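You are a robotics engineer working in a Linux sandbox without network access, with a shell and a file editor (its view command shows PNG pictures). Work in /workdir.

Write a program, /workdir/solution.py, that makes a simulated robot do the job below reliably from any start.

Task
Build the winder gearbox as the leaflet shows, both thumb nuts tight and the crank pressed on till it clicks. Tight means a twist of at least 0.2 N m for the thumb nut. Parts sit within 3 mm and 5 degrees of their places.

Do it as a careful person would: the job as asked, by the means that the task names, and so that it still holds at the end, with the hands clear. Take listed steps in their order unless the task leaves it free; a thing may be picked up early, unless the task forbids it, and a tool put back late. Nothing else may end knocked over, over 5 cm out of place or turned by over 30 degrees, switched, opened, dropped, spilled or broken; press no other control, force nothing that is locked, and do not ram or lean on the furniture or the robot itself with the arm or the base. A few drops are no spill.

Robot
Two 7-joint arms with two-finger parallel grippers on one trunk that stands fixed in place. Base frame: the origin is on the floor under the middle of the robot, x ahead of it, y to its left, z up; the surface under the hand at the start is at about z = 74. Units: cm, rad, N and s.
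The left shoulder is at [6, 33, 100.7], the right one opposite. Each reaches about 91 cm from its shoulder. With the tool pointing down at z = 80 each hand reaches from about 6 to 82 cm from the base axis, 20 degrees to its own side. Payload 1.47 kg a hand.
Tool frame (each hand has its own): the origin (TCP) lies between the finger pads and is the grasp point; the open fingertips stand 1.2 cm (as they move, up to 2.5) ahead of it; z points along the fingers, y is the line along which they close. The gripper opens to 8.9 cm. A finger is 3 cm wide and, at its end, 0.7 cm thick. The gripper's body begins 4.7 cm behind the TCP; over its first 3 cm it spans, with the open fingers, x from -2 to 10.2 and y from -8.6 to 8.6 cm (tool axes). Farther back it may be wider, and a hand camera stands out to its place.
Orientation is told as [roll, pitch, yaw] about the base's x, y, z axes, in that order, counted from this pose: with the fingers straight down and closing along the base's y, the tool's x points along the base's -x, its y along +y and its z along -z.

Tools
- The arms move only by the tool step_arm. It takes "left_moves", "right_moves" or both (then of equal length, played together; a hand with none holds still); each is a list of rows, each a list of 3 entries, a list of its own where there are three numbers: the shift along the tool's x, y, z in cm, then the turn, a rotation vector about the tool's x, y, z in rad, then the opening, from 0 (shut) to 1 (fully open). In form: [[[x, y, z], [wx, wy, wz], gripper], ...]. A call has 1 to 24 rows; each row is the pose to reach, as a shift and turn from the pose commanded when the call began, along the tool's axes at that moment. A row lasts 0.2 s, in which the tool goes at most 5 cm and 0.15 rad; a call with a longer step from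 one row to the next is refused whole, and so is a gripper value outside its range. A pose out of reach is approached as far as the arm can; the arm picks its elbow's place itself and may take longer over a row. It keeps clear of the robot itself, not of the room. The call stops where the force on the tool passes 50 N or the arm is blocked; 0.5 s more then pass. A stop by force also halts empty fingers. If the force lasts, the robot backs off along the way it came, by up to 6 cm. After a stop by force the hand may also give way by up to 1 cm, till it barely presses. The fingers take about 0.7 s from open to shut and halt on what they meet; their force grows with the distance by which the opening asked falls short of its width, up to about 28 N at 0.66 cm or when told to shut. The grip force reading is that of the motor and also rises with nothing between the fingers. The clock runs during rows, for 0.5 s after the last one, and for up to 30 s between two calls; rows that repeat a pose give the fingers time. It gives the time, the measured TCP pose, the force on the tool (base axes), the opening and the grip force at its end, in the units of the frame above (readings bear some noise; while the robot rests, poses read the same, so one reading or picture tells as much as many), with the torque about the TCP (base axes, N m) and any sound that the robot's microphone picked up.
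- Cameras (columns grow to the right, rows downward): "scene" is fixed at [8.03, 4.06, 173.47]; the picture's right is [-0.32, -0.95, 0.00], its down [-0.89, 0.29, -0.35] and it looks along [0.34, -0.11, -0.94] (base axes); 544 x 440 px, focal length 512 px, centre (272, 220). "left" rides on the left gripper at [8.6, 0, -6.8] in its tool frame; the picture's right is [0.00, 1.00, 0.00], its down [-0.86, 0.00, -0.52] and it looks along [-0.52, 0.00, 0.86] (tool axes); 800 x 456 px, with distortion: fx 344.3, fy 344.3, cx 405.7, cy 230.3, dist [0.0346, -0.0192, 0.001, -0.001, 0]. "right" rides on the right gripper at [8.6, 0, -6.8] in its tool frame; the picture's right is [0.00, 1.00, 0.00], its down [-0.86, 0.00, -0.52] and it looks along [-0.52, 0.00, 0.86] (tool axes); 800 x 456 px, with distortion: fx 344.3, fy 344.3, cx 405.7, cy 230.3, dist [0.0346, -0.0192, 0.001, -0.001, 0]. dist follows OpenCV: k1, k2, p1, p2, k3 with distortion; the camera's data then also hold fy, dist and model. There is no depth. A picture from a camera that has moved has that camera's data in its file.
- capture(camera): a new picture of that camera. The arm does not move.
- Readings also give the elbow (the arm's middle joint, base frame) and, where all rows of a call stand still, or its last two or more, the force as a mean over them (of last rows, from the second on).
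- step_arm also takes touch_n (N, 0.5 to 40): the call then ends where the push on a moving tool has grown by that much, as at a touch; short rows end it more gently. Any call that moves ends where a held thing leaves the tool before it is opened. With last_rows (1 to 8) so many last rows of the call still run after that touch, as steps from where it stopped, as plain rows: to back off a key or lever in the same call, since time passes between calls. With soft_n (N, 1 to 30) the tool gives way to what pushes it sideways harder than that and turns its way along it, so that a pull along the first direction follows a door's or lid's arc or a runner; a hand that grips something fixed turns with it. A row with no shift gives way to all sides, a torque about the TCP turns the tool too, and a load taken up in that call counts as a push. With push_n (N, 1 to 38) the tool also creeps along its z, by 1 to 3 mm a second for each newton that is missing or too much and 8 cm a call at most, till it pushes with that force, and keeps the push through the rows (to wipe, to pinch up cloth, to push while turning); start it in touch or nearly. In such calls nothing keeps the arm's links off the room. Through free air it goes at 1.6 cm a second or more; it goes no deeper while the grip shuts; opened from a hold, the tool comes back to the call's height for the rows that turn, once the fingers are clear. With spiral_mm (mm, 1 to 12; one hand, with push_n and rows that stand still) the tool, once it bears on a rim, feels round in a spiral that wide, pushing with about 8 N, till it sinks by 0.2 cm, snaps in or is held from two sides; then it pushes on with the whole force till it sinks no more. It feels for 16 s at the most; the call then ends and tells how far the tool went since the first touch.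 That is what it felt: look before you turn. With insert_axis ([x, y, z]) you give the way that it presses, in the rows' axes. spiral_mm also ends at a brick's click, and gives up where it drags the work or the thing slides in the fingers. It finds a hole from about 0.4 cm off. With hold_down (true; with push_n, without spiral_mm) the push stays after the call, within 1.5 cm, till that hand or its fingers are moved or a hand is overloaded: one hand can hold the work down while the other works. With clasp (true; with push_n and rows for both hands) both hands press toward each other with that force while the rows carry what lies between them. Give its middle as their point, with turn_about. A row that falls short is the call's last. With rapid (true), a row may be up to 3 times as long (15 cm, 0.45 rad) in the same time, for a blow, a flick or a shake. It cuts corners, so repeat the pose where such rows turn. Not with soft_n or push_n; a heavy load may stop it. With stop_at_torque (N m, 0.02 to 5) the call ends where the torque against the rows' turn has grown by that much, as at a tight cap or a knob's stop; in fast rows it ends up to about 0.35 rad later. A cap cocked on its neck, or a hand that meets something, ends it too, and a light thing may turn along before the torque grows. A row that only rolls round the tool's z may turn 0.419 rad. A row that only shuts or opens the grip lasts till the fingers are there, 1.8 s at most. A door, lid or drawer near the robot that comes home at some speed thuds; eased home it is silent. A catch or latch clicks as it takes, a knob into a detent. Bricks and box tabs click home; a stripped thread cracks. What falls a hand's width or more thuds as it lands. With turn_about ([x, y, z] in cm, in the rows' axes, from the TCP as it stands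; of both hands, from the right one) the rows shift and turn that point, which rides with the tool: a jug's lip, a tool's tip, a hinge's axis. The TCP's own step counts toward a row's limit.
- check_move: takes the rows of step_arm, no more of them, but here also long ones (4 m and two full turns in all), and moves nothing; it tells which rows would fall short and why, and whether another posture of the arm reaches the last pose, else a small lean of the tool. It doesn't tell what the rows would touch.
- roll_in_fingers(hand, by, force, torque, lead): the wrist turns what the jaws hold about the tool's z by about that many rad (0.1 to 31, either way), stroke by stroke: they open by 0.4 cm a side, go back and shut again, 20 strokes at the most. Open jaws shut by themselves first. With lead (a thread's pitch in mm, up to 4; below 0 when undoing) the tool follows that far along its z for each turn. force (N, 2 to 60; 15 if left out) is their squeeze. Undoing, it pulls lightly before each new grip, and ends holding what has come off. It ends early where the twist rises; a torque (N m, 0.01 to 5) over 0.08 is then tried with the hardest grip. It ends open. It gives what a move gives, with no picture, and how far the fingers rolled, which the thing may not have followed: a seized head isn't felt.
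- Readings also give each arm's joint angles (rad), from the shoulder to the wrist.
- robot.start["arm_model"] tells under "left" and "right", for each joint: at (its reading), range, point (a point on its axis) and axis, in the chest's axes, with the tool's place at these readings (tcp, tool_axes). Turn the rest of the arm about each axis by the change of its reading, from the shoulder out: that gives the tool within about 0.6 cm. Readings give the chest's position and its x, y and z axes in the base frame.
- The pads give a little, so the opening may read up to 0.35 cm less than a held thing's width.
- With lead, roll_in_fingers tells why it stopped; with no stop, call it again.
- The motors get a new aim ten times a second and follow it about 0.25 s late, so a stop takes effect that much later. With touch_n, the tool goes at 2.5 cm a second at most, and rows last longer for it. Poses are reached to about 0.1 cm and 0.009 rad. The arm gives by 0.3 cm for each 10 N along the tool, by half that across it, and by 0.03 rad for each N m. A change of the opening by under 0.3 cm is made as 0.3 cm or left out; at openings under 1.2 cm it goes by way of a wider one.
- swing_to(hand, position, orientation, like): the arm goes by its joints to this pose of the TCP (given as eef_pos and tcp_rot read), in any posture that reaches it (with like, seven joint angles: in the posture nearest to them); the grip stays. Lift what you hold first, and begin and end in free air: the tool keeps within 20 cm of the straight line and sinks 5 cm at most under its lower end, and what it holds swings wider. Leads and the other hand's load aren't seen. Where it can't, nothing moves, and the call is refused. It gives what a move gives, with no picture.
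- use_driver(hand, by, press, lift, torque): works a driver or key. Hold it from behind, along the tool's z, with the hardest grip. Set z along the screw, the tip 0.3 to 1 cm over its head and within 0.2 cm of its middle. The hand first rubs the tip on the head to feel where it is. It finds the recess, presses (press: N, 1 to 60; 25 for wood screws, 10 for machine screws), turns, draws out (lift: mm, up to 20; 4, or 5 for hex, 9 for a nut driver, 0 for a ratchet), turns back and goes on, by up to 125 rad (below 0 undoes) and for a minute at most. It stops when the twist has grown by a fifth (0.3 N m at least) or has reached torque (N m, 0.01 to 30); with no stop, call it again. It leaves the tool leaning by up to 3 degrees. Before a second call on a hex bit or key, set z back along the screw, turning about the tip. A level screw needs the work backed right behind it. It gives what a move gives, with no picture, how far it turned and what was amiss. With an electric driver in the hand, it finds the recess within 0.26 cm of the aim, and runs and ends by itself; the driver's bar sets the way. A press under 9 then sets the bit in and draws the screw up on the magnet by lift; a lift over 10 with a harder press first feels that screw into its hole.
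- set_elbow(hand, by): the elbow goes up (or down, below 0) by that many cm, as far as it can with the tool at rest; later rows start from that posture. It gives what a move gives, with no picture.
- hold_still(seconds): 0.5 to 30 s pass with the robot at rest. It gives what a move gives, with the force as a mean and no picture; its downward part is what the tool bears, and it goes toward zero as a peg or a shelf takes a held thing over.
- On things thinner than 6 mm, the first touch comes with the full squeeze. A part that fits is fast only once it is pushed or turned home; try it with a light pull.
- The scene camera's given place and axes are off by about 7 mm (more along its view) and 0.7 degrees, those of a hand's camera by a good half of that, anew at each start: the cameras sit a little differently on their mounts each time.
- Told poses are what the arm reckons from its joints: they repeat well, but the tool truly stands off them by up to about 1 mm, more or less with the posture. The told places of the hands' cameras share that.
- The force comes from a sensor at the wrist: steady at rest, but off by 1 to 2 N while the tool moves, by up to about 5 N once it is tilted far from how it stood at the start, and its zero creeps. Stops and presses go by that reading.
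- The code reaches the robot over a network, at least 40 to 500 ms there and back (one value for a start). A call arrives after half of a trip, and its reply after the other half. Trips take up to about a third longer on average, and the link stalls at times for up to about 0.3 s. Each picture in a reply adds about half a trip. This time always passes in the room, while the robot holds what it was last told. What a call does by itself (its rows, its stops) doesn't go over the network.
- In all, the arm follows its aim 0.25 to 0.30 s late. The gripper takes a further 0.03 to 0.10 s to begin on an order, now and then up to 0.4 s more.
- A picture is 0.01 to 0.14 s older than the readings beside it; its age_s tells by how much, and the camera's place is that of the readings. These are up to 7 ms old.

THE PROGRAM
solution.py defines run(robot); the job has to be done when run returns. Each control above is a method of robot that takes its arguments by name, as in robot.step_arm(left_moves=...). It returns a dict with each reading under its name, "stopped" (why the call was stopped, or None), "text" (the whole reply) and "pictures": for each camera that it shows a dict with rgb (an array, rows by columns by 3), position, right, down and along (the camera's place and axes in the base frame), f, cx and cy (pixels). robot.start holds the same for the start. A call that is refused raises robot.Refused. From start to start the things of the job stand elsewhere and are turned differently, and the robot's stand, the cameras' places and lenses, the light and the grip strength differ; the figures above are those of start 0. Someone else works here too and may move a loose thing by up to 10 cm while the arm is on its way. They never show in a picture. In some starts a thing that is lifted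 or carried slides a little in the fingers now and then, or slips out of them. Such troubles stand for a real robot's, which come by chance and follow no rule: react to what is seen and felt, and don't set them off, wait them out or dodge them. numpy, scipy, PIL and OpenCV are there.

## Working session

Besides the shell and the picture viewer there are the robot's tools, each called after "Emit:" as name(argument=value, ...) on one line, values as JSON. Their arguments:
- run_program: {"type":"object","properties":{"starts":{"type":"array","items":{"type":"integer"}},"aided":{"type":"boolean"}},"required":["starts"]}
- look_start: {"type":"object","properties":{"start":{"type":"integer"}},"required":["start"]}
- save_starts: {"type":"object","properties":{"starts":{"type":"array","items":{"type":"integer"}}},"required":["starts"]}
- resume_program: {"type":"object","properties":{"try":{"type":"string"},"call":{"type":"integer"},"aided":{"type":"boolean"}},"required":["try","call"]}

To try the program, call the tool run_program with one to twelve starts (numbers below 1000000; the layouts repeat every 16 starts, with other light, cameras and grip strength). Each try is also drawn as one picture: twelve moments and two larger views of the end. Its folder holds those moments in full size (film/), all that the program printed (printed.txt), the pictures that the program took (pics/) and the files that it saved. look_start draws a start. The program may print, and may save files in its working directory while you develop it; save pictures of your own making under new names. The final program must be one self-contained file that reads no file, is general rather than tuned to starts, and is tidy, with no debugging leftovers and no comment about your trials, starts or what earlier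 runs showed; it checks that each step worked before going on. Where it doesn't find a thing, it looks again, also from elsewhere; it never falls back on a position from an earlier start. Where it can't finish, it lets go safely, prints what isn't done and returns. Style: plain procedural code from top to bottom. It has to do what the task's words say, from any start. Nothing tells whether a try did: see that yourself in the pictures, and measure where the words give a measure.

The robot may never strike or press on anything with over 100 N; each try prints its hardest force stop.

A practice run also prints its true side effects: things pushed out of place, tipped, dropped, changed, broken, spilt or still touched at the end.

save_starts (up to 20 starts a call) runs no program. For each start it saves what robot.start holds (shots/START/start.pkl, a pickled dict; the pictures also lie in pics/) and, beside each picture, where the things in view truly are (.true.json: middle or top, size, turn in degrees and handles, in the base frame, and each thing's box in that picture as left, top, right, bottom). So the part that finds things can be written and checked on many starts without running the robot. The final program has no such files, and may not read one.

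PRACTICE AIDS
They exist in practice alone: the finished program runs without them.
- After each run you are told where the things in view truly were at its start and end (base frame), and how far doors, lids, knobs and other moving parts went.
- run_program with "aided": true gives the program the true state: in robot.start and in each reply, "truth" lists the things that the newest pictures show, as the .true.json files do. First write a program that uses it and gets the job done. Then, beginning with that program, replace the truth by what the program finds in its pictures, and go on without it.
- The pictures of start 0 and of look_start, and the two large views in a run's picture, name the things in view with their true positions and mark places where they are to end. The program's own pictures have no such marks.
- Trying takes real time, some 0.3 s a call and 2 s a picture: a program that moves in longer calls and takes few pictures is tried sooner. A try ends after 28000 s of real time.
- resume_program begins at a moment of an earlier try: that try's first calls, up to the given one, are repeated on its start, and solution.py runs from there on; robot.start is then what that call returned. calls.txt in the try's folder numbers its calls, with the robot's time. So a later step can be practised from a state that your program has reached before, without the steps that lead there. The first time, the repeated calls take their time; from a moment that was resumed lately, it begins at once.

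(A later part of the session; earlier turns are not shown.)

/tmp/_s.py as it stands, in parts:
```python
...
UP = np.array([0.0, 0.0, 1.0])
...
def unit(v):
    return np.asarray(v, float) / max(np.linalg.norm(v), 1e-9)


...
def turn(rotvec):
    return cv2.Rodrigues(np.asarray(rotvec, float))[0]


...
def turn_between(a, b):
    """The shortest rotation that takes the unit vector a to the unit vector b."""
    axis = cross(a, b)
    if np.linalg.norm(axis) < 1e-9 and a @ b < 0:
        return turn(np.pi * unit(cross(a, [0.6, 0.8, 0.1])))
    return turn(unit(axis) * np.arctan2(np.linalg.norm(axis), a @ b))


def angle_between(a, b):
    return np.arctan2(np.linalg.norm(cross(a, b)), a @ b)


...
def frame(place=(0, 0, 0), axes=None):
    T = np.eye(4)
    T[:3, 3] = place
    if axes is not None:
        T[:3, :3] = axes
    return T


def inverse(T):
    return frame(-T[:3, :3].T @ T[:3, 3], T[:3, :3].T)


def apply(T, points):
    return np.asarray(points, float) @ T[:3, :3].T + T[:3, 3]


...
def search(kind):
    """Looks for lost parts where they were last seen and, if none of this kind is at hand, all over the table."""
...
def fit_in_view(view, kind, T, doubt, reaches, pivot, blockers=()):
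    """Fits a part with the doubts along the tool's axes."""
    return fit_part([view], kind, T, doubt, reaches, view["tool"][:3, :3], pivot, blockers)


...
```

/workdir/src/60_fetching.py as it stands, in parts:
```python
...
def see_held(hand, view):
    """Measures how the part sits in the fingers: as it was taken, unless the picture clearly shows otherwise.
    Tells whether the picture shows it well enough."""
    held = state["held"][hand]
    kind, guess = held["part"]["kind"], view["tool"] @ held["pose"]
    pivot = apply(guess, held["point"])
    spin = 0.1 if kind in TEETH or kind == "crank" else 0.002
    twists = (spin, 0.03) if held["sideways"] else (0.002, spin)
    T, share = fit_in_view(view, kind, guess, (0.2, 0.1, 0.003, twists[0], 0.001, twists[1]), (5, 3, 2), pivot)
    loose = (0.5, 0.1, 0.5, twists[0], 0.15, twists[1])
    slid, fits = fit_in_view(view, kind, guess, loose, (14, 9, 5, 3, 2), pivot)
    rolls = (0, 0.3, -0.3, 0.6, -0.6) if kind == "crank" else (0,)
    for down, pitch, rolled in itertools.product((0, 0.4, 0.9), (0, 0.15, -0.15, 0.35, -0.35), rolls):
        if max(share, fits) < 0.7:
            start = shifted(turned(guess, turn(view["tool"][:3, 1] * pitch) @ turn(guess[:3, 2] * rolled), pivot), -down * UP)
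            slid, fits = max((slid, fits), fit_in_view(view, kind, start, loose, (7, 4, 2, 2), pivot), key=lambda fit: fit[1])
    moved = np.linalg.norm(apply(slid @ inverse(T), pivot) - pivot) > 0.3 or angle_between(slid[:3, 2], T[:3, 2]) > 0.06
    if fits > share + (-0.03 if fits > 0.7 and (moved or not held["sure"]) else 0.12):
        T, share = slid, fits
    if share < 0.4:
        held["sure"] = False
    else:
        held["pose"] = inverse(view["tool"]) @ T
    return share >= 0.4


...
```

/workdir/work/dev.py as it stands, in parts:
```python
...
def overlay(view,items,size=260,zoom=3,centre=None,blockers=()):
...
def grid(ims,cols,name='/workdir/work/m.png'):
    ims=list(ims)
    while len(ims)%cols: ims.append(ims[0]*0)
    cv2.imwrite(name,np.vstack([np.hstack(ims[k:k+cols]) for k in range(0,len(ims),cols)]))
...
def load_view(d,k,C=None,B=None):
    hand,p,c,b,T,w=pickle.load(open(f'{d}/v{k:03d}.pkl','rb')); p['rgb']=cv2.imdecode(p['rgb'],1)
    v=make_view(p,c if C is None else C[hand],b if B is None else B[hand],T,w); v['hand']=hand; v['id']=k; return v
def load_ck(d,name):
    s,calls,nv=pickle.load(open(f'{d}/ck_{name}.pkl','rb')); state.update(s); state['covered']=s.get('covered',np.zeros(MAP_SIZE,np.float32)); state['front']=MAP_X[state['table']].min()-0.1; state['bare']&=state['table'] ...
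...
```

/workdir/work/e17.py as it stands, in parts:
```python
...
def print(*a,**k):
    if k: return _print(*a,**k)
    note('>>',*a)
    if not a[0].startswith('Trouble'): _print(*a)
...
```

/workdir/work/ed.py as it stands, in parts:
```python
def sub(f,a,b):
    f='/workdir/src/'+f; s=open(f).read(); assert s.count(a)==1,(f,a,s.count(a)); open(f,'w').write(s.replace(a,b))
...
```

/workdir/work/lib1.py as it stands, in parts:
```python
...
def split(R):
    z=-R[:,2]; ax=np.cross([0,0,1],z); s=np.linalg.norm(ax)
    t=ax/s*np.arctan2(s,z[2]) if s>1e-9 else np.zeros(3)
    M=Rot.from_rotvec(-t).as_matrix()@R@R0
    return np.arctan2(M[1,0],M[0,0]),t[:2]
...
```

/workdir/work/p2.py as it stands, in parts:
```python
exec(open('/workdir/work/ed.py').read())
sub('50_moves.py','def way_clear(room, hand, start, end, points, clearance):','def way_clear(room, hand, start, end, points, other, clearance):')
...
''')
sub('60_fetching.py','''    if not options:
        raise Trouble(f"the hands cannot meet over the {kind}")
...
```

```bash
cd /workdir; for d in runs/052_*; do echo $d; grep -E "^>> Tr|^>> While|CPU|CRASH|RIM|DEV DROP|^PUT|^HAND|^PICK (double|crank|spool)" $d/log.txt | cut -c1-150| uniq -c; done
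```

```text
runs/052_start453
      1 >> Trouble: the bearing is not where it was.
      1 PICK spool pinion [35.936 12.449 74.073] [0. 0. 1.] 0.0 left fit (0, 0, 3.2) 1.9 -2.36 [0. 0. 0.]
      1 DEV DROP spool pinion [ 45.27 -10.58  90.1 ]
      1 >> Trouble: the spool pinion has slipped out of the fingers.
      1 PICK spool pinion [ 45.411 -10.605  75.104] [-0.  0.  1.] 0.0 right fit (0, 0, 3.2) 2.2 -1.05 [0. 0. 0.]
      1 RIM GRIP
      1 PICK double gear [58.418  8.063 74.224] [ 0.089 -0.487  0.869] 0.242 left put down (0, 0, 1.7) 15.9 -1.39 [0. 0. 0.]
      1 PUT DOWN
      1 DEV DROP double gear [59.22 -4.31 87.53]
      1 >> Trouble: the double gear has slipped out of the fingers.
      1 PICK double gear [59.243 -4.352 74.228] [-0.143 -0.479  0.866] -0.269 right fit (0, 0, 4.7) 5.3 -2.1 [ 0.501 -0.15   0.   ]
      1 PICK crank gear [34.643 20.66  74.079] [-0.  0.  1.] 0.0 left fit (0, 0, 4.9) 1.7 -2.09 [-0. -0.  0.]
      1 DEV DROP crank gear [38.93 12.24 92.17]
      1 >> Trouble: the crank gear has slipped out of the fingers.
      1 RIM GRIP
      1 PICK crank gear [39.907 11.798 74.352] [-0.758 -0.015  0.652] -1.559 left put down (0, 0, 2.95) 11.3 -3.12 [0. 0. 0.]
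      1 PUT DOWN
      1 PICK crank gear [66.474 26.642 74.378] [-0.37  -0.671  0.643] -0.512 left fit (0, 0, 4.9) 7.1 -2.87 [ 0.764 -0.421  0.   ]
      1 CPU 56.73022796
runs/052_start455
      1 PICK spool pinion [78.753 -5.564 74.175] [-0.  0.  1.] 0.0 right put down (0, 0, 3.2) 17.2 1.05 [ 0.26 -0.15  0.  ]
      1 PUT DOWN
      1 DEV DROP spool pinion [74.43 -4.24 89.18]
      1 >> Trouble: the spool pinion has slipped out of the fingers.
      1 PICK spool pinion [76.359 -2.169 75.936] [ 0.846  0.476 -0.24 ] 2.084 right put down (0, 0, 1.1) 14.2 -2.63 [ 0.123 -0.218  0.   ]
      1 PUT DOWN
      1 PICK spool pinion [59.106  6.125 75.811] [ 0.974 -0.011 -0.225] 1.561 left hand over (0, 0, 1.1) 0.1 3.13 [0. 0. 0.]
      1 HAND OVER
      1 PICK double gear [53.622 -8.306 74.064] [0. 0. 1.] 0.0 right fit (0, 0, 4.7) 2.5 -1.31 [-0.  0.  0.]
      1 DEV DROP double gear [54.27 -8.63 89.88]
      1 >> Trouble: the double gear has slipped out of the fingers.
      1 RIM GRIP
      1 PICK double gear [55.367 -8.928 74.235] [ 0.467 -0.174  0.867] 1.091 right put down (0, 0, 1.7) 11.8 -0.36 [0. 0. 0.]
      1 PUT DOWN
      1 PICK double gear [ 58.441 -20.324  74.283] [ 0.328 -0.397  0.857] 0.569 right fit (0, 0, 4.7) 5.3 -1.81 [0.417 0.345 0.   ]
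      1 PICK crank gear [76.237 16.865 74.409] [-0.  0.  1.] 0.0 left put down (0, 0, 4.9) 16.3 -2.36 [ 0.106 -0.106  0.   ]
      1 PUT DOWN
      1 DEV DROP crank gear [63.93  6.05 92.3 ]
      1 >> Trouble: the crank gear has slipped out of the fingers.
      1 PICK crank gear [65.75   7.976 77.809] [ 0.674  0.615 -0.409] 2.319 left hand over (0, 0, 2.95) 4.0 0.74 [0. 0. 0.]
      1 HAND OVER
      1 CPU 151.507511658
runs/052_start460
      1 PICK spool pinion [73.563 -5.562 74.091] [-0.  0.  1.] 0.0 right put down (0, 0, 3.2) 16.2 1.31 [ 0.145 -0.039  0.   ]
      1 PUT DOWN
      1 DEV DROP spool pinion [62.69 -1.94 90.54]
      1 >> Trouble: the spool pinion has slipped out of the fingers.
      1 PICK spool pinion [62.212 -1.965 76.197] [-0.  0.  1.] 0.0 right fit (0, 0, 3.2) 3.1 -1.83 [-0. -0.  0.]
      1 PICK double gear [72.586 12.013 74.046] [-0.  0.  1.] 0.0 left fit (0, 0, 4.7) 3.4 -1.83 [-0. -0.  0.]
      1 DEV DROP double gear [64.06 -0.58 90.99]
      1 >> Trouble: the double gear has slipped out of the fingers.
      1 PICK double gear [ 73.917 -10.895  77.283] [-0.819 -0.304 -0.487] -1.237 right hand over (0, 0, 1.7) 0.6 -2.79 [0. 0. 0.]
      1 HAND OVER
      1 PICK crank gear [67.117 24.233 74.343] [-0.  0.  1.] 0.0 left fit (0, 0, 4.9) 2.8 1.57 [-0. -0.  0.]
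      1 DEV DROP crank gear [66.71 21.71 89.96]
      1 >> Trouble: the crank gear has slipped out of the fingers.
      1 PICK crank gear [66.675 21.225 75.439] [-0.  0.  1.] 0.0 left fit (0, 0, 4.9) 2.7 -1.83 [-0. -0.  0.]
      1 CPU 59.18761458
runs/052_start469
      1 >> Trouble: the bearing is not where it was.
      1 PICK spool pinion [35.973 12.51  74.073] [-0.  0.  1.] 0.0 left fit (0, 0, 3.2) 1.9 -2.36 [-0. -0.  0.]
      1 DEV DROP spool pinion [41.76 -7.92 90.43]
      1 >> Trouble: the spool pinion has slipped out of the fingers.
      1 PICK spool pinion [41.676 -7.929 74.105] [-0.  0.  1.] 0.0 right fit (0, 0, 3.2) 2.3 -1.05 [-0. -0.  0.]
      1 RIM GRIP
      1 PICK double gear [58.459  8.209 74.222] [ 0.131 -0.496  0.859] 0.261 right put down (0, 0, 1.7) 15.9 -1.31 [0. 0. 0.]
      1 PUT DOWN
      1 DEV DROP double gear [59.65 -1.33 87.15]
      1 >> Trouble: the double gear has slipped out of the fingers.
      1 PICK double gear [52.967  5.627 77.383] [-0.398  0.801 -0.447] -2.722 right hand over (0, 0, 1.7) 3.5 2.03 [0. 0. 0.]
      1 HAND OVER
      1 PICK crank gear [34.681 20.654 74.042] [-0. -0.  1.] 0.0 left fit (0, 0, 4.9) 1.7 1.31 [ 0. -0.  0.]
      1 DEV DROP crank gear [41.01  5.97 92.4 ]
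      1 >> Trouble: the crank gear has slipped out of the fingers.
      1 RIM GRIP
      1 PICK crank gear [40.631  6.988 74.379] [ 0.249 -0.717  0.651] 0.304 left put down (0, 0, 2.95) 15.5 -1.24 [0. 0. 0.]
      1 PUT DOWN
      1 PICK crank gear [58.259 -6.141 74.376] [ 0.251 -0.724  0.643] 0.304 right fit (0, 0, 4.9) 7.3 1.33 [0.824 0.286 0.   ]
      3 >> Trouble: the crank gear does not go in.
      1 PUT DOWN
      1 PICK crank gear [59.  0. 74.] [0. 0. 1.] 1.047 right fit (0, 0, 4.9) 2.7 2.09 [0. 0. 0.]
      1 >> Trouble: the crank gear is not where it was.
      1 PICK crank gear [59.017  0.372 74.322] [-0.443  0.607  0.659] -2.445 left fit (0, 0, 4.9) 7.2 3.09 [-0.687 -0.501  0.   ]
      1 CPU 84.847640287
```

```bash
cd /workdir; awk '/PICK crank gear \[58.259/,/PUT DOWN/' runs/052_start469/log.txt | sed -E 's/ q \[.*//' | cut -c1-190 | head -75
```

```text
PICK crank gear [58.259 -6.141 74.376] [ 0.251 -0.724  0.643] 0.304 right fit (0, 0, 4.9) 7.3 1.33 [0.824 0.286 0.   ]
  #260 482s swin l [33.07, 40.0, 104.04] [-0.003, 0.0, -1.573] F [0.3, -0.3, -0.6] Mz 0.01 w 6.48   
  #261 483s step r [32.97, -32.99, 103.98] [0.0, 0.0, 1.571] F [0.0, 1.5, 0.5] Mz 0.02 w 2.32   
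  #262 486s swin r [62.91, -19.43, 86.23] [0.574, -0.702, 1.117] F [-0.3, 1.6, 0.1] Mz 0.04 w 2.32   
  view 58 right
   at [58.177 -5.935 74.292] [ 0.242 -0.739  0.629] 0.294
  #264 487s step r [60.97, -14.69, 81.82] [0.58, -0.717, 1.103] F [-0.4, 1.2, 0.7] Mz 0.02 w 2.32   
  view 59 right
   at [58.233 -6.023 74.347] [ 0.225 -0.742  0.632] 0.281
  #266 489s step r [60.65, -14.11, 81.26] [0.565, -0.719, 1.103] F [-0.5, 1.2, 0.5] Mz 0.01 w 2.32   
  #267 492s step r [59.85, -11.5, 78.98] [0.569, -0.728, 1.101] F [-0.2, 1.1, 0.1] Mz 0.04 w 2.32 {'touch_n': 3.5}  
  #268 494s step r [59.85, -11.5, 78.99] [0.569, -0.728, 1.101] F [-0.2, 1.1, 0.5] Mz 0.04 w 0.96   
  #269 495s step r [59.89, -11.57, 87.53] [0.571, -0.726, 1.101] F [-0.5, 1.2, -0.1] Mz 0.01 w 0.96   
FIT crank gear [-3.63  0.    1.4 ] right
  #270 497s swin r [47.75, -7.28, 92.46] [0.33, -0.243, 1.382] F [-0.6, 1.1, 0.2] Mz 0.04 w 0.96   
  #271 498s swin r [41.49, -3.38, 91.76] [0.0, -0.004, 1.571] F [-0.3, 1.1, 0.5] Mz 0.02 w 0.96   
  view 60 right
   held was [-0.005  0.     7.376] [-0.001 -0.    -1.   ] -2.093 tool-aim [ 0.028 -0.013 -0.001]
     fit crank gear 0.68 [-0.132 -0.01   7.376] [-0.001 -0.    -1.   ] -2.093
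     fit crank gear 0.7 [-0.55  -0.038  6.925] [ 0.188  0.01  -0.982] -2.085
   held now [-0.55  -0.038  6.925] [ 0.188  0.01  -0.982] -2.085
   base moves [0.067 0.017] 0.0007
  #273 500s step r [48.62, -2.6, 91.32] [0.009, 0.19, 1.573] F [0.1, 1.4, 0.0] Mz 0.02 w 0.96   
  #274 504s step r [48.62, -2.47, 84.36] [0.009, 0.189, 1.571] F [-0.6, 1.5, 1.1] Mz 0.03 w 0.96 {'touch_n': 4} stopped in row 17 (right hand): the force on the tool changed by as much as wa
   goal [48.62  -2.553 82.305]
  #275 506s step r [48.61, -2.51, 84.37] [0.009, 0.19, 1.571] F [-0.3, 1.5, 1.4] Mz 0.03 w 0.96 {'touch_n': 3} stopped in row 4 (right hand): the force on the tool changed by as much as was 
  #276 511s step r [48.58, -2.56, 84.4] [0.012, 0.19, 1.571] F [-0.3, 2.0, 1.5] Mz 0.03 w 0.96 {'push_n': 3.5}  
  #277 512s step r [48.62, -2.51, 84.38] [0.012, 0.19, 1.571] F [-0.1, 1.7, 1.0] Mz 0.03 w 0.96 {'touch_n': 3} stopped in row 3 (right hand): the force on the tool changed by as much as was 
  #278 518s step r [48.59, -2.63, 83.74] [0.008, 0.185, 1.569] F [0.0, 2.3, 0.4] Mz 0.02 w 0.96 {'push_n': 3.5}  
  #279 520s step r [48.6, -2.56, 83.44] [0.007, 0.183, 1.571] F [0.2, 3.7, 1.1] Mz 0.04 w 0.96 {'touch_n': 4} stopped in row 7 (right hand): the force on the tool changed by as much as was a
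  #280 525s step r [48.62, -2.6, 83.43] [0.009, 0.185, 1.574] F [0.6, 2.9, 2.7] Mz 0.04 w 0.96 {'push_n': 4.5}  
  #281 527s step r [48.58, -2.61, 83.44] [0.009, 0.185, 1.574] F [0.2, 2.8, 1.3] Mz 0.02 w 0.96 {'touch_n': 6} stopped in row 5 (right hand): the force on the tool changed by as much as was 
  #282 532s step r [48.6, -2.56, 83.4] [0.009, 0.187, 1.574] F [0.1, 3.7, 5.3] Mz 0.03 w 0.96 {'push_n': 6.5}  
  #283 534s step r [48.59, -2.6, 83.42] [0.01, 0.185, 1.573] F [0.2, 2.9, 1.3] Mz 0.02 w 0.96 {'touch_n': 7} stopped in row 5 (right hand): the force on the tool changed by as much as was as
>> Trouble: the crank gear does not go in.
  #284 536s step r [48.45, -2.74, 91.31] [0.01, 0.189, 1.573] F [-0.1, 0.8, -0.1] Mz 0.02 w 0.96   
FIT crank gear [-3.63  0.    1.4 ] right
  #285 537s swin r [41.54, -2.56, 91.25] [0.01, 0.189, 1.574] F [0.0, 1.1, 0.0] Mz 0.02 w 0.96   
  view 61 right
   held was [-0.55  -0.038  6.925] [ 0.188  0.01  -0.982] -2.085 tool-aim [ 0.022  0.01  -0.05 ]
     fit crank gear 0.8 [-0.618 -0.036  6.925] [ 0.188  0.009 -0.982] -2.085
     fit crank gear 0.72 [-0.707 -0.034  6.891] [ 0.22   0.009 -0.975] -2.082
   held now [-0.618 -0.036  6.925] [ 0.188  0.009 -0.982] -2.085
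   base moves [ 0.046 -0.022] -0.0009
  #287 539s step r [48.68, -2.67, 91.29] [0.011, 0.188, 1.573] F [0.1, 0.8, -0.3] Mz 0.02 w 0.96   
  #288 543s step r [48.6, -2.66, 83.91] [0.01, 0.188, 1.574] F [0.0, 1.1, 0.0] Mz 0.02 w 0.96 {'touch_n': 4}  
   goal [48.665 -2.642 82.318]
  #289 545s step r [48.67, -2.58, 83.42] [0.01, 0.189, 1.573] F [0.3, 1.5, 0.9] Mz 0.02 w 0.96 {'touch_n': 3} stopped in row 7 (right hand): the force on the tool changed by as much as was a
  #290 550s step r [48.68, -2.63, 83.42] [0.009, 0.183, 1.571] F [0.3, 2.6, 2.8] Mz 0.02 w 0.96 {'push_n': 3.5}  
  #291 552s step r [48.68, -2.63, 83.42] [0.01, 0.183, 1.571] F [0.2, 2.0, 1.1] Mz 0.02 w 0.96 {'touch_n': 3} stopped in row 3 (right hand): the force on the tool changed by as much as was a
  #292 557s step r [48.64, -2.66, 83.42] [0.009, 0.187, 1.574] F [0.4, 2.3, 2.6] Mz 0.03 w 0.96 {'push_n': 3.5}  
  #293 558s step r [48.63, -2.65, 83.42] [0.011, 0.19, 1.574] F [0.4, 1.5, 1.1] Mz 0.03 w 0.96 {'touch_n': 4} stopped in row 4 (right hand): the force on the tool changed by as much as was a
  #294 564s step r [48.68, -2.63, 83.42] [0.005, 0.188, 1.573] F [0.3, 1.9, 3.1] Mz 0.03 w 0.96 {'push_n': 4.5}  
  #295 565s step r [48.65, -2.62, 83.42] [0.008, 0.19, 1.572] F [-0.1, 1.3, 1.3] Mz 0.02 w 0.96 {'touch_n': 6} stopped in row 5 (right hand): the force on the tool changed by as much as was 
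  #296 571s step r [48.66, -2.66, 83.41] [0.004, 0.185, 1.576] F [-1.0, 1.3, 5.5] Mz 0.02 w 0.96 {'push_n': 6.5}  
  #297 572s step r [48.55, -2.7, 83.43] [0.005, 0.187, 1.576] F [0.2, 1.7, 0.7] Mz 0.03 w 0.96 {'touch_n': 7} stopped in row 5 (right hand): the force on the tool changed by as much as was a
>> Trouble: the crank gear does not go in.
  #298 574s step r [48.47, -2.72, 91.3] [0.007, 0.19, 1.576] F [0.0, 1.0, -0.2] Mz 0.02 w 0.96   
FIT crank gear [-3.63  0.    1.4 ] right
  #299 576s swin r [41.64, -2.6, 91.27] [0.009, 0.19, 1.573] F [-0.2, 1.0, -0.2] Mz 0.03 w 0.96   
  view 62 right
   held was [-0.618 -0.036  6.925] [ 0.188  0.009 -0.982] -2.085 tool-aim [ 0.039  0.057 -0.049]
     fit crank gear 0.76 [-0.621 -0.037  6.925] [ 0.188  0.009 -0.982] -2.085
     fit crank gear 0.74 [-0.714 -0.037  6.88 ] [ 0.221  0.009 -0.975] -2.082
   held now [-0.714 -0.037  6.88 ] [ 0.221  0.009 -0.975] -2.082
   base moves [-0.026  0.001] -0.0
  #301 577s step r [48.65, -2.53, 91.25] [0.01, 0.22, 1.572] F [0.1, 1.0, -0.1] Mz 0.03 w 0.96   
  #302 581s step r [48.58, -2.54, 83.76] [0.01, 0.22, 1.572] F [-0.1, 1.1, 0.1] Mz 0.03 w 0.96 {'touch_n': 4}  
   goal [48.638 -2.51  82.268]
  #303 583s step r [48.6, -2.46, 83.39] [0.009, 0.22, 1.572] F [-0.3, 1.0, 0.7] Mz 0.04 w 0.96 {'touch_n': 3} stopped in row 7 (right hand): the force on the tool changed by as much as was a
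  #304 589s step r [48.65, -2.55, 83.39] [0.011, 0.224, 1.572] F [0.0, 1.7, 2.6] Mz 0.02 w 0.96 {'push_n': 3.5}  
  #305 590s step r [48.65, -2.54, 83.4] [0.009, 0.224, 1.575] F [0.0, 1.6, 1.2] Mz 0.02 w 0.96 {'touch_n': 3} stopped in row 3 (right hand): the force on the tool changed by as much as was a
  #306 596s step r [48.62, -2.56, 83.4] [0.009, 0.224, 1.576] F [-0.3, 2.7, 1.1] Mz 0.03 w 0.96 {'push_n': 3.5}  
  #307 597s step r [48.66, -2.55, 83.4] [0.009, 0.225, 1.575] F [-0.2, 1.7, 1.1] Mz 0.03 w 0.96 {'touch_n': 4} stopped in row 4 (right hand): the force on the tool changed by as much as was 
  #308 602s step r [48.59, -2.5, 83.38] [0.007, 0.224, 1.575] F [0.3, 1.8, 2.6] Mz 0.02 w 0.96 {'push_n': 4.5}  
```

```bash
cd /workdir; awk '/PICK crank gear \[58.259/,0' runs/052_start469/log.txt | sed -E 's/ q \[.*//' | cut -c1-150 | awk '/PUT DOWN/,/PICK/' | head -24; cat > /tmp/q.py <<'EOF'
exec(open('/workdir/work/dev.py').read())
d='/workdir/runs/052_start469'; load_ck(d,'5')
v=load_view(d,60); ims=[]
def P(p,z,h):
    R=turn_between(np.array([0,0,-1.]),unit(z))@turn(UP*h)@np.diag([1.,-1,-1]); return v['tool']@frame(p,R)
for p,z in (([-0.132,-0.01,7.376],[0,0,-1]),([-0.55,-0.038,6.925],[0.188,0.01,-0.982])):
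    T=P(p,z,-2.09); T,s=fit_in_view(v,'crank gear',T,(0.01,0.01,0.003,0.002,0.001,0.1),(3,2),T[:3,3]); print(s)
    ims.append(overlay(v,[('crank gear',T)],220,3))
grid(ims,2)
EOF
python /tmp/q.py
```

```text
PUT DOWN
  #313 615s swin r [57.48, 2.89, 91.6] [0.007, 0.224, 2.093] F [0.2, 0.8, -0.2] Mz 0.0 w 0.96   
  #314 616s step r [58.6, 0.76, 83.86] [0.008, 0.224, 2.094] F [0.3, 1.0, 0.3] Mz 0.0 w 0.96   
  view 63 right
   held was [-0.714 -0.037  6.88 ] [ 0.221  0.009 -0.975] -2.082 tool-aim [ 0.048  0.027 -0.05 ]
     fit crank gear 0.75 [-0.71  -0.039  6.88 ] [ 0.221  0.01  -0.975] -2.082
     fit crank gear 0.74 [-0.712  0.05   6.891] [ 0.222 -0.02  -0.975] -2.087
   held now [-0.712  0.05   6.891] [ 0.222 -0.02  -0.975] -2.087
  #316 617s step r [58.44, 0.7, 82.88] [-0.015, 0.223, 2.087] F [-0.1, 1.3, 0.0] Mz 0.0 w 0.96   
  #317 619s step r [58.44, 0.7, 81.43] [-0.016, 0.223, 2.089] F [0.2, 1.0, -0.2] Mz 0.0 w 0.96 {'touch_n': 3}  
  #318 621s step r [58.47, 0.72, 81.09] [-0.016, 0.223, 2.089] F [0.1, 0.9, 0.7] Mz 0.01 w 0.96 {'touch_n': 2} stopped in row 8 (right hand): the forc
  #319 622s step r [58.47, 0.72, 81.09] [-0.016, 0.223, 2.089] F [-0.1, 1.0, 0.3] Mz 0.01 w 2.24   
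  #320 624s step r [58.14, 1.12, 83.48] [-0.016, 0.223, 2.089] F [0.0, 1.0, 0.4] Mz 0.0 w 2.24   
  #321 625s step r [57.05, 2.74, 91.83] [-0.019, 0.223, 2.089] F [0.3, 1.5, 0.1] Mz -0.01 w 2.24   
PICK crank gear [59.  0. 74.] [0. 0. 1.] 1.047 right fit (0, 0, 4.9) 2.7 2.09 [0. 0. 0.]
0.640625
0.675531914893617
```

View /workdir/work/m.png

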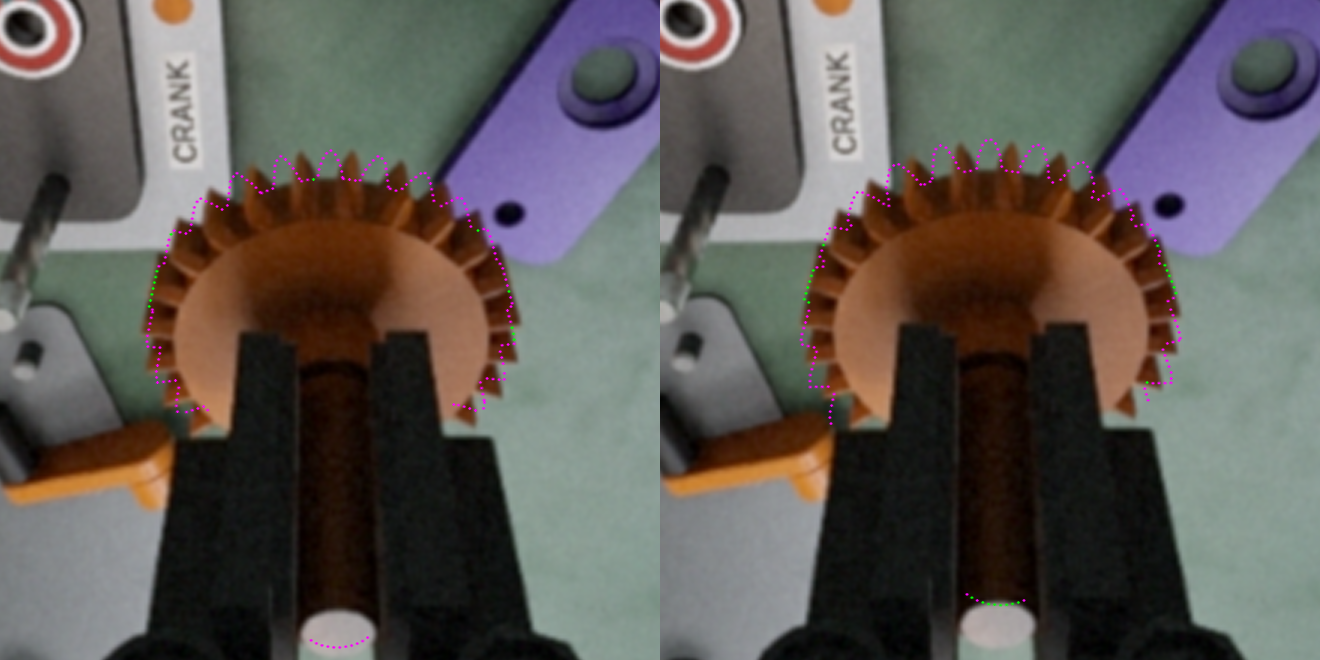

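```bash
cd /workdir; cat > /tmp/q.py <<'EOF'
import glob,re,numpy as np
num=r'\[([^\]]*)\]'
n=0
for f in sorted(glob.glob('runs/0[45]*/log.txt')):
    t=open(f).read()
    for blk in re.split(r'\n(?=FIT |PICK |PUT DOWN|HAND OVER|CHECKPOINT)',t):
        if not blk.startswith('FIT'): continue
        m=re.search(r'held was '+num+' '+num+r'.*?\n((?:     fit.*\n)+)   held now '+num+' '+num,blk)
        if not m: continue
        n+=1
        a,az,b,bz=[np.array(m[k].split(),float) for k in (1,2,4,5)]
        sh=[float(x) for x in re.findall(r'fit [a-z ]+ ([\d.]+) \[',m[3])]
        tilt=np.degrees(np.arccos(np.clip(az@bz/np.linalg.norm(az)/np.linalg.norm(bz),-1,1)))
        if abs(b[2]-a[2])>0.22 or tilt>4:
            tr=re.findall(r'>> Trouble: (.*)',blk)
            print(f[5:17],blk[4:16].split('[')[0].ljust(12),'dz %.2f dx %.2f tilt %.0f'%(b[2]-a[2],b[0]-a[0],tilt),sh[0],max(sh[1:]),[x[-22:] for x in tr[:1]])
print(n)
EOF
python /tmp/q.py
```

```text
040_start102 crank        dz 0.24 dx -0.26 tilt 1 0.69 0.98 []
040_start327 bearing      dz 0.26 dx -0.26 tilt 3 0.76 0.78 []
042_start327 thumb nut    dz 0.33 dx 0.05 tilt 0 0.69 0.95 []
042_start416 spool pinion dz 0.27 dx -0.15 tilt 1 0.69 0.83 []
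042_start422 double gear  dz 0.28 dx -0.14 tilt 1 0.63 0.88 []
042_start423 thumb nut    dz 0.64 dx 0.09 tilt 8 0.3 0.83 ['ed out of the fingers.']
042_start423 thumb nut    dz 0.55 dx -0.20 tilt 10 0.13 0.88 ['ed out of the fingers.']
042_start423 thumb nut    dz 0.46 dx 0.06 tilt 8 0.27 0.77 ['ed out of the fingers.']
042_start423 thumb nut    dz 0.52 dx -0.12 tilt 7 0.25 0.74 ['ed out of the fingers.']
042_start423 thumb nut    dz 0.54 dx -0.05 tilt 6 0.25 0.74 ['ed out of the fingers.']
042_start423 thumb nut    dz 0.44 dx 0.09 tilt 6 0.31 0.8 ['ed out of the fingers.']
042_start423 thumb nut    dz 0.56 dx -0.12 tilt 7 0.3 0.82 ['ed out of the fingers.']
042_start423 thumb nut    dz 0.42 dx -0.15 tilt 7 0.5 0.81 ['ed out of the fingers.']
042_start426 plate        dz 0.29 dx -0.15 tilt 0 0.39 0.78 []
043_start417 crank        dz -0.03 dx 0.05 tilt 4 0.74 0.93 []
049_start428 bearing      dz 0.36 dx -0.02 tilt 0 0.6 0.93 []
049_start432 crank        dz -0.26 dx 0.40 tilt 7 0.76 0.98 []
049_start438 spool pinion dz 0.39 dx -0.10 tilt 0 0.63 0.96 []
052_start453 spool pinion dz 0.42 dx -0.25 tilt 1 0.61 0.83 []
052_start455 crank gear   dz 0.51 dx -0.05 tilt 2 0.44 0.9 []
052_start460 double gear  dz 0.38 dx -0.16 tilt 0 0.48 0.88 []
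052_start469 spool pinion dz 0.27 dx -0.11 tilt 2 0.64 0.71 []
052_start469 double gear  dz 0.26 dx -0.04 tilt 1 0.76 0.9 []
052_start469 crank gear   dz -0.45 dx -0.55 tilt 11 0.68 0.7 ['k gear does not go in.']
468
```

```bash
cd /workdir; python - <<'EOF'
exec(open('work/ed.py').read())
sub('60_fetching.py','''    moved = np.linalg.norm(apply(slid @ inverse(T), pivot) - pivot) > 0.3 or angle_between(slid[:3, 2], T[:3, 2]) > 0.06
    if fits > share + (-0.03 if fits > 0.7 and (moved or not held["sure"]) else 0.12):''','''    shift = apply(slid @ inverse(T), pivot) - pivot
    moved = np.linalg.norm(shift) > 0.3 or angle_between(slid[:3, 2], T[:3, 2]) > 0.06
    likely = fits > 0.7 and shift[2] < 0.22 and (moved or not held["sure"])
    if fits > share + (-0.03 if likely else 0.12):''')
EOF
awk 'length>130{print FILENAME": "FNR}' src/*.py; work/rs.sh e9 none 0 15
```

```text
src/60_fetching.py: 382
```

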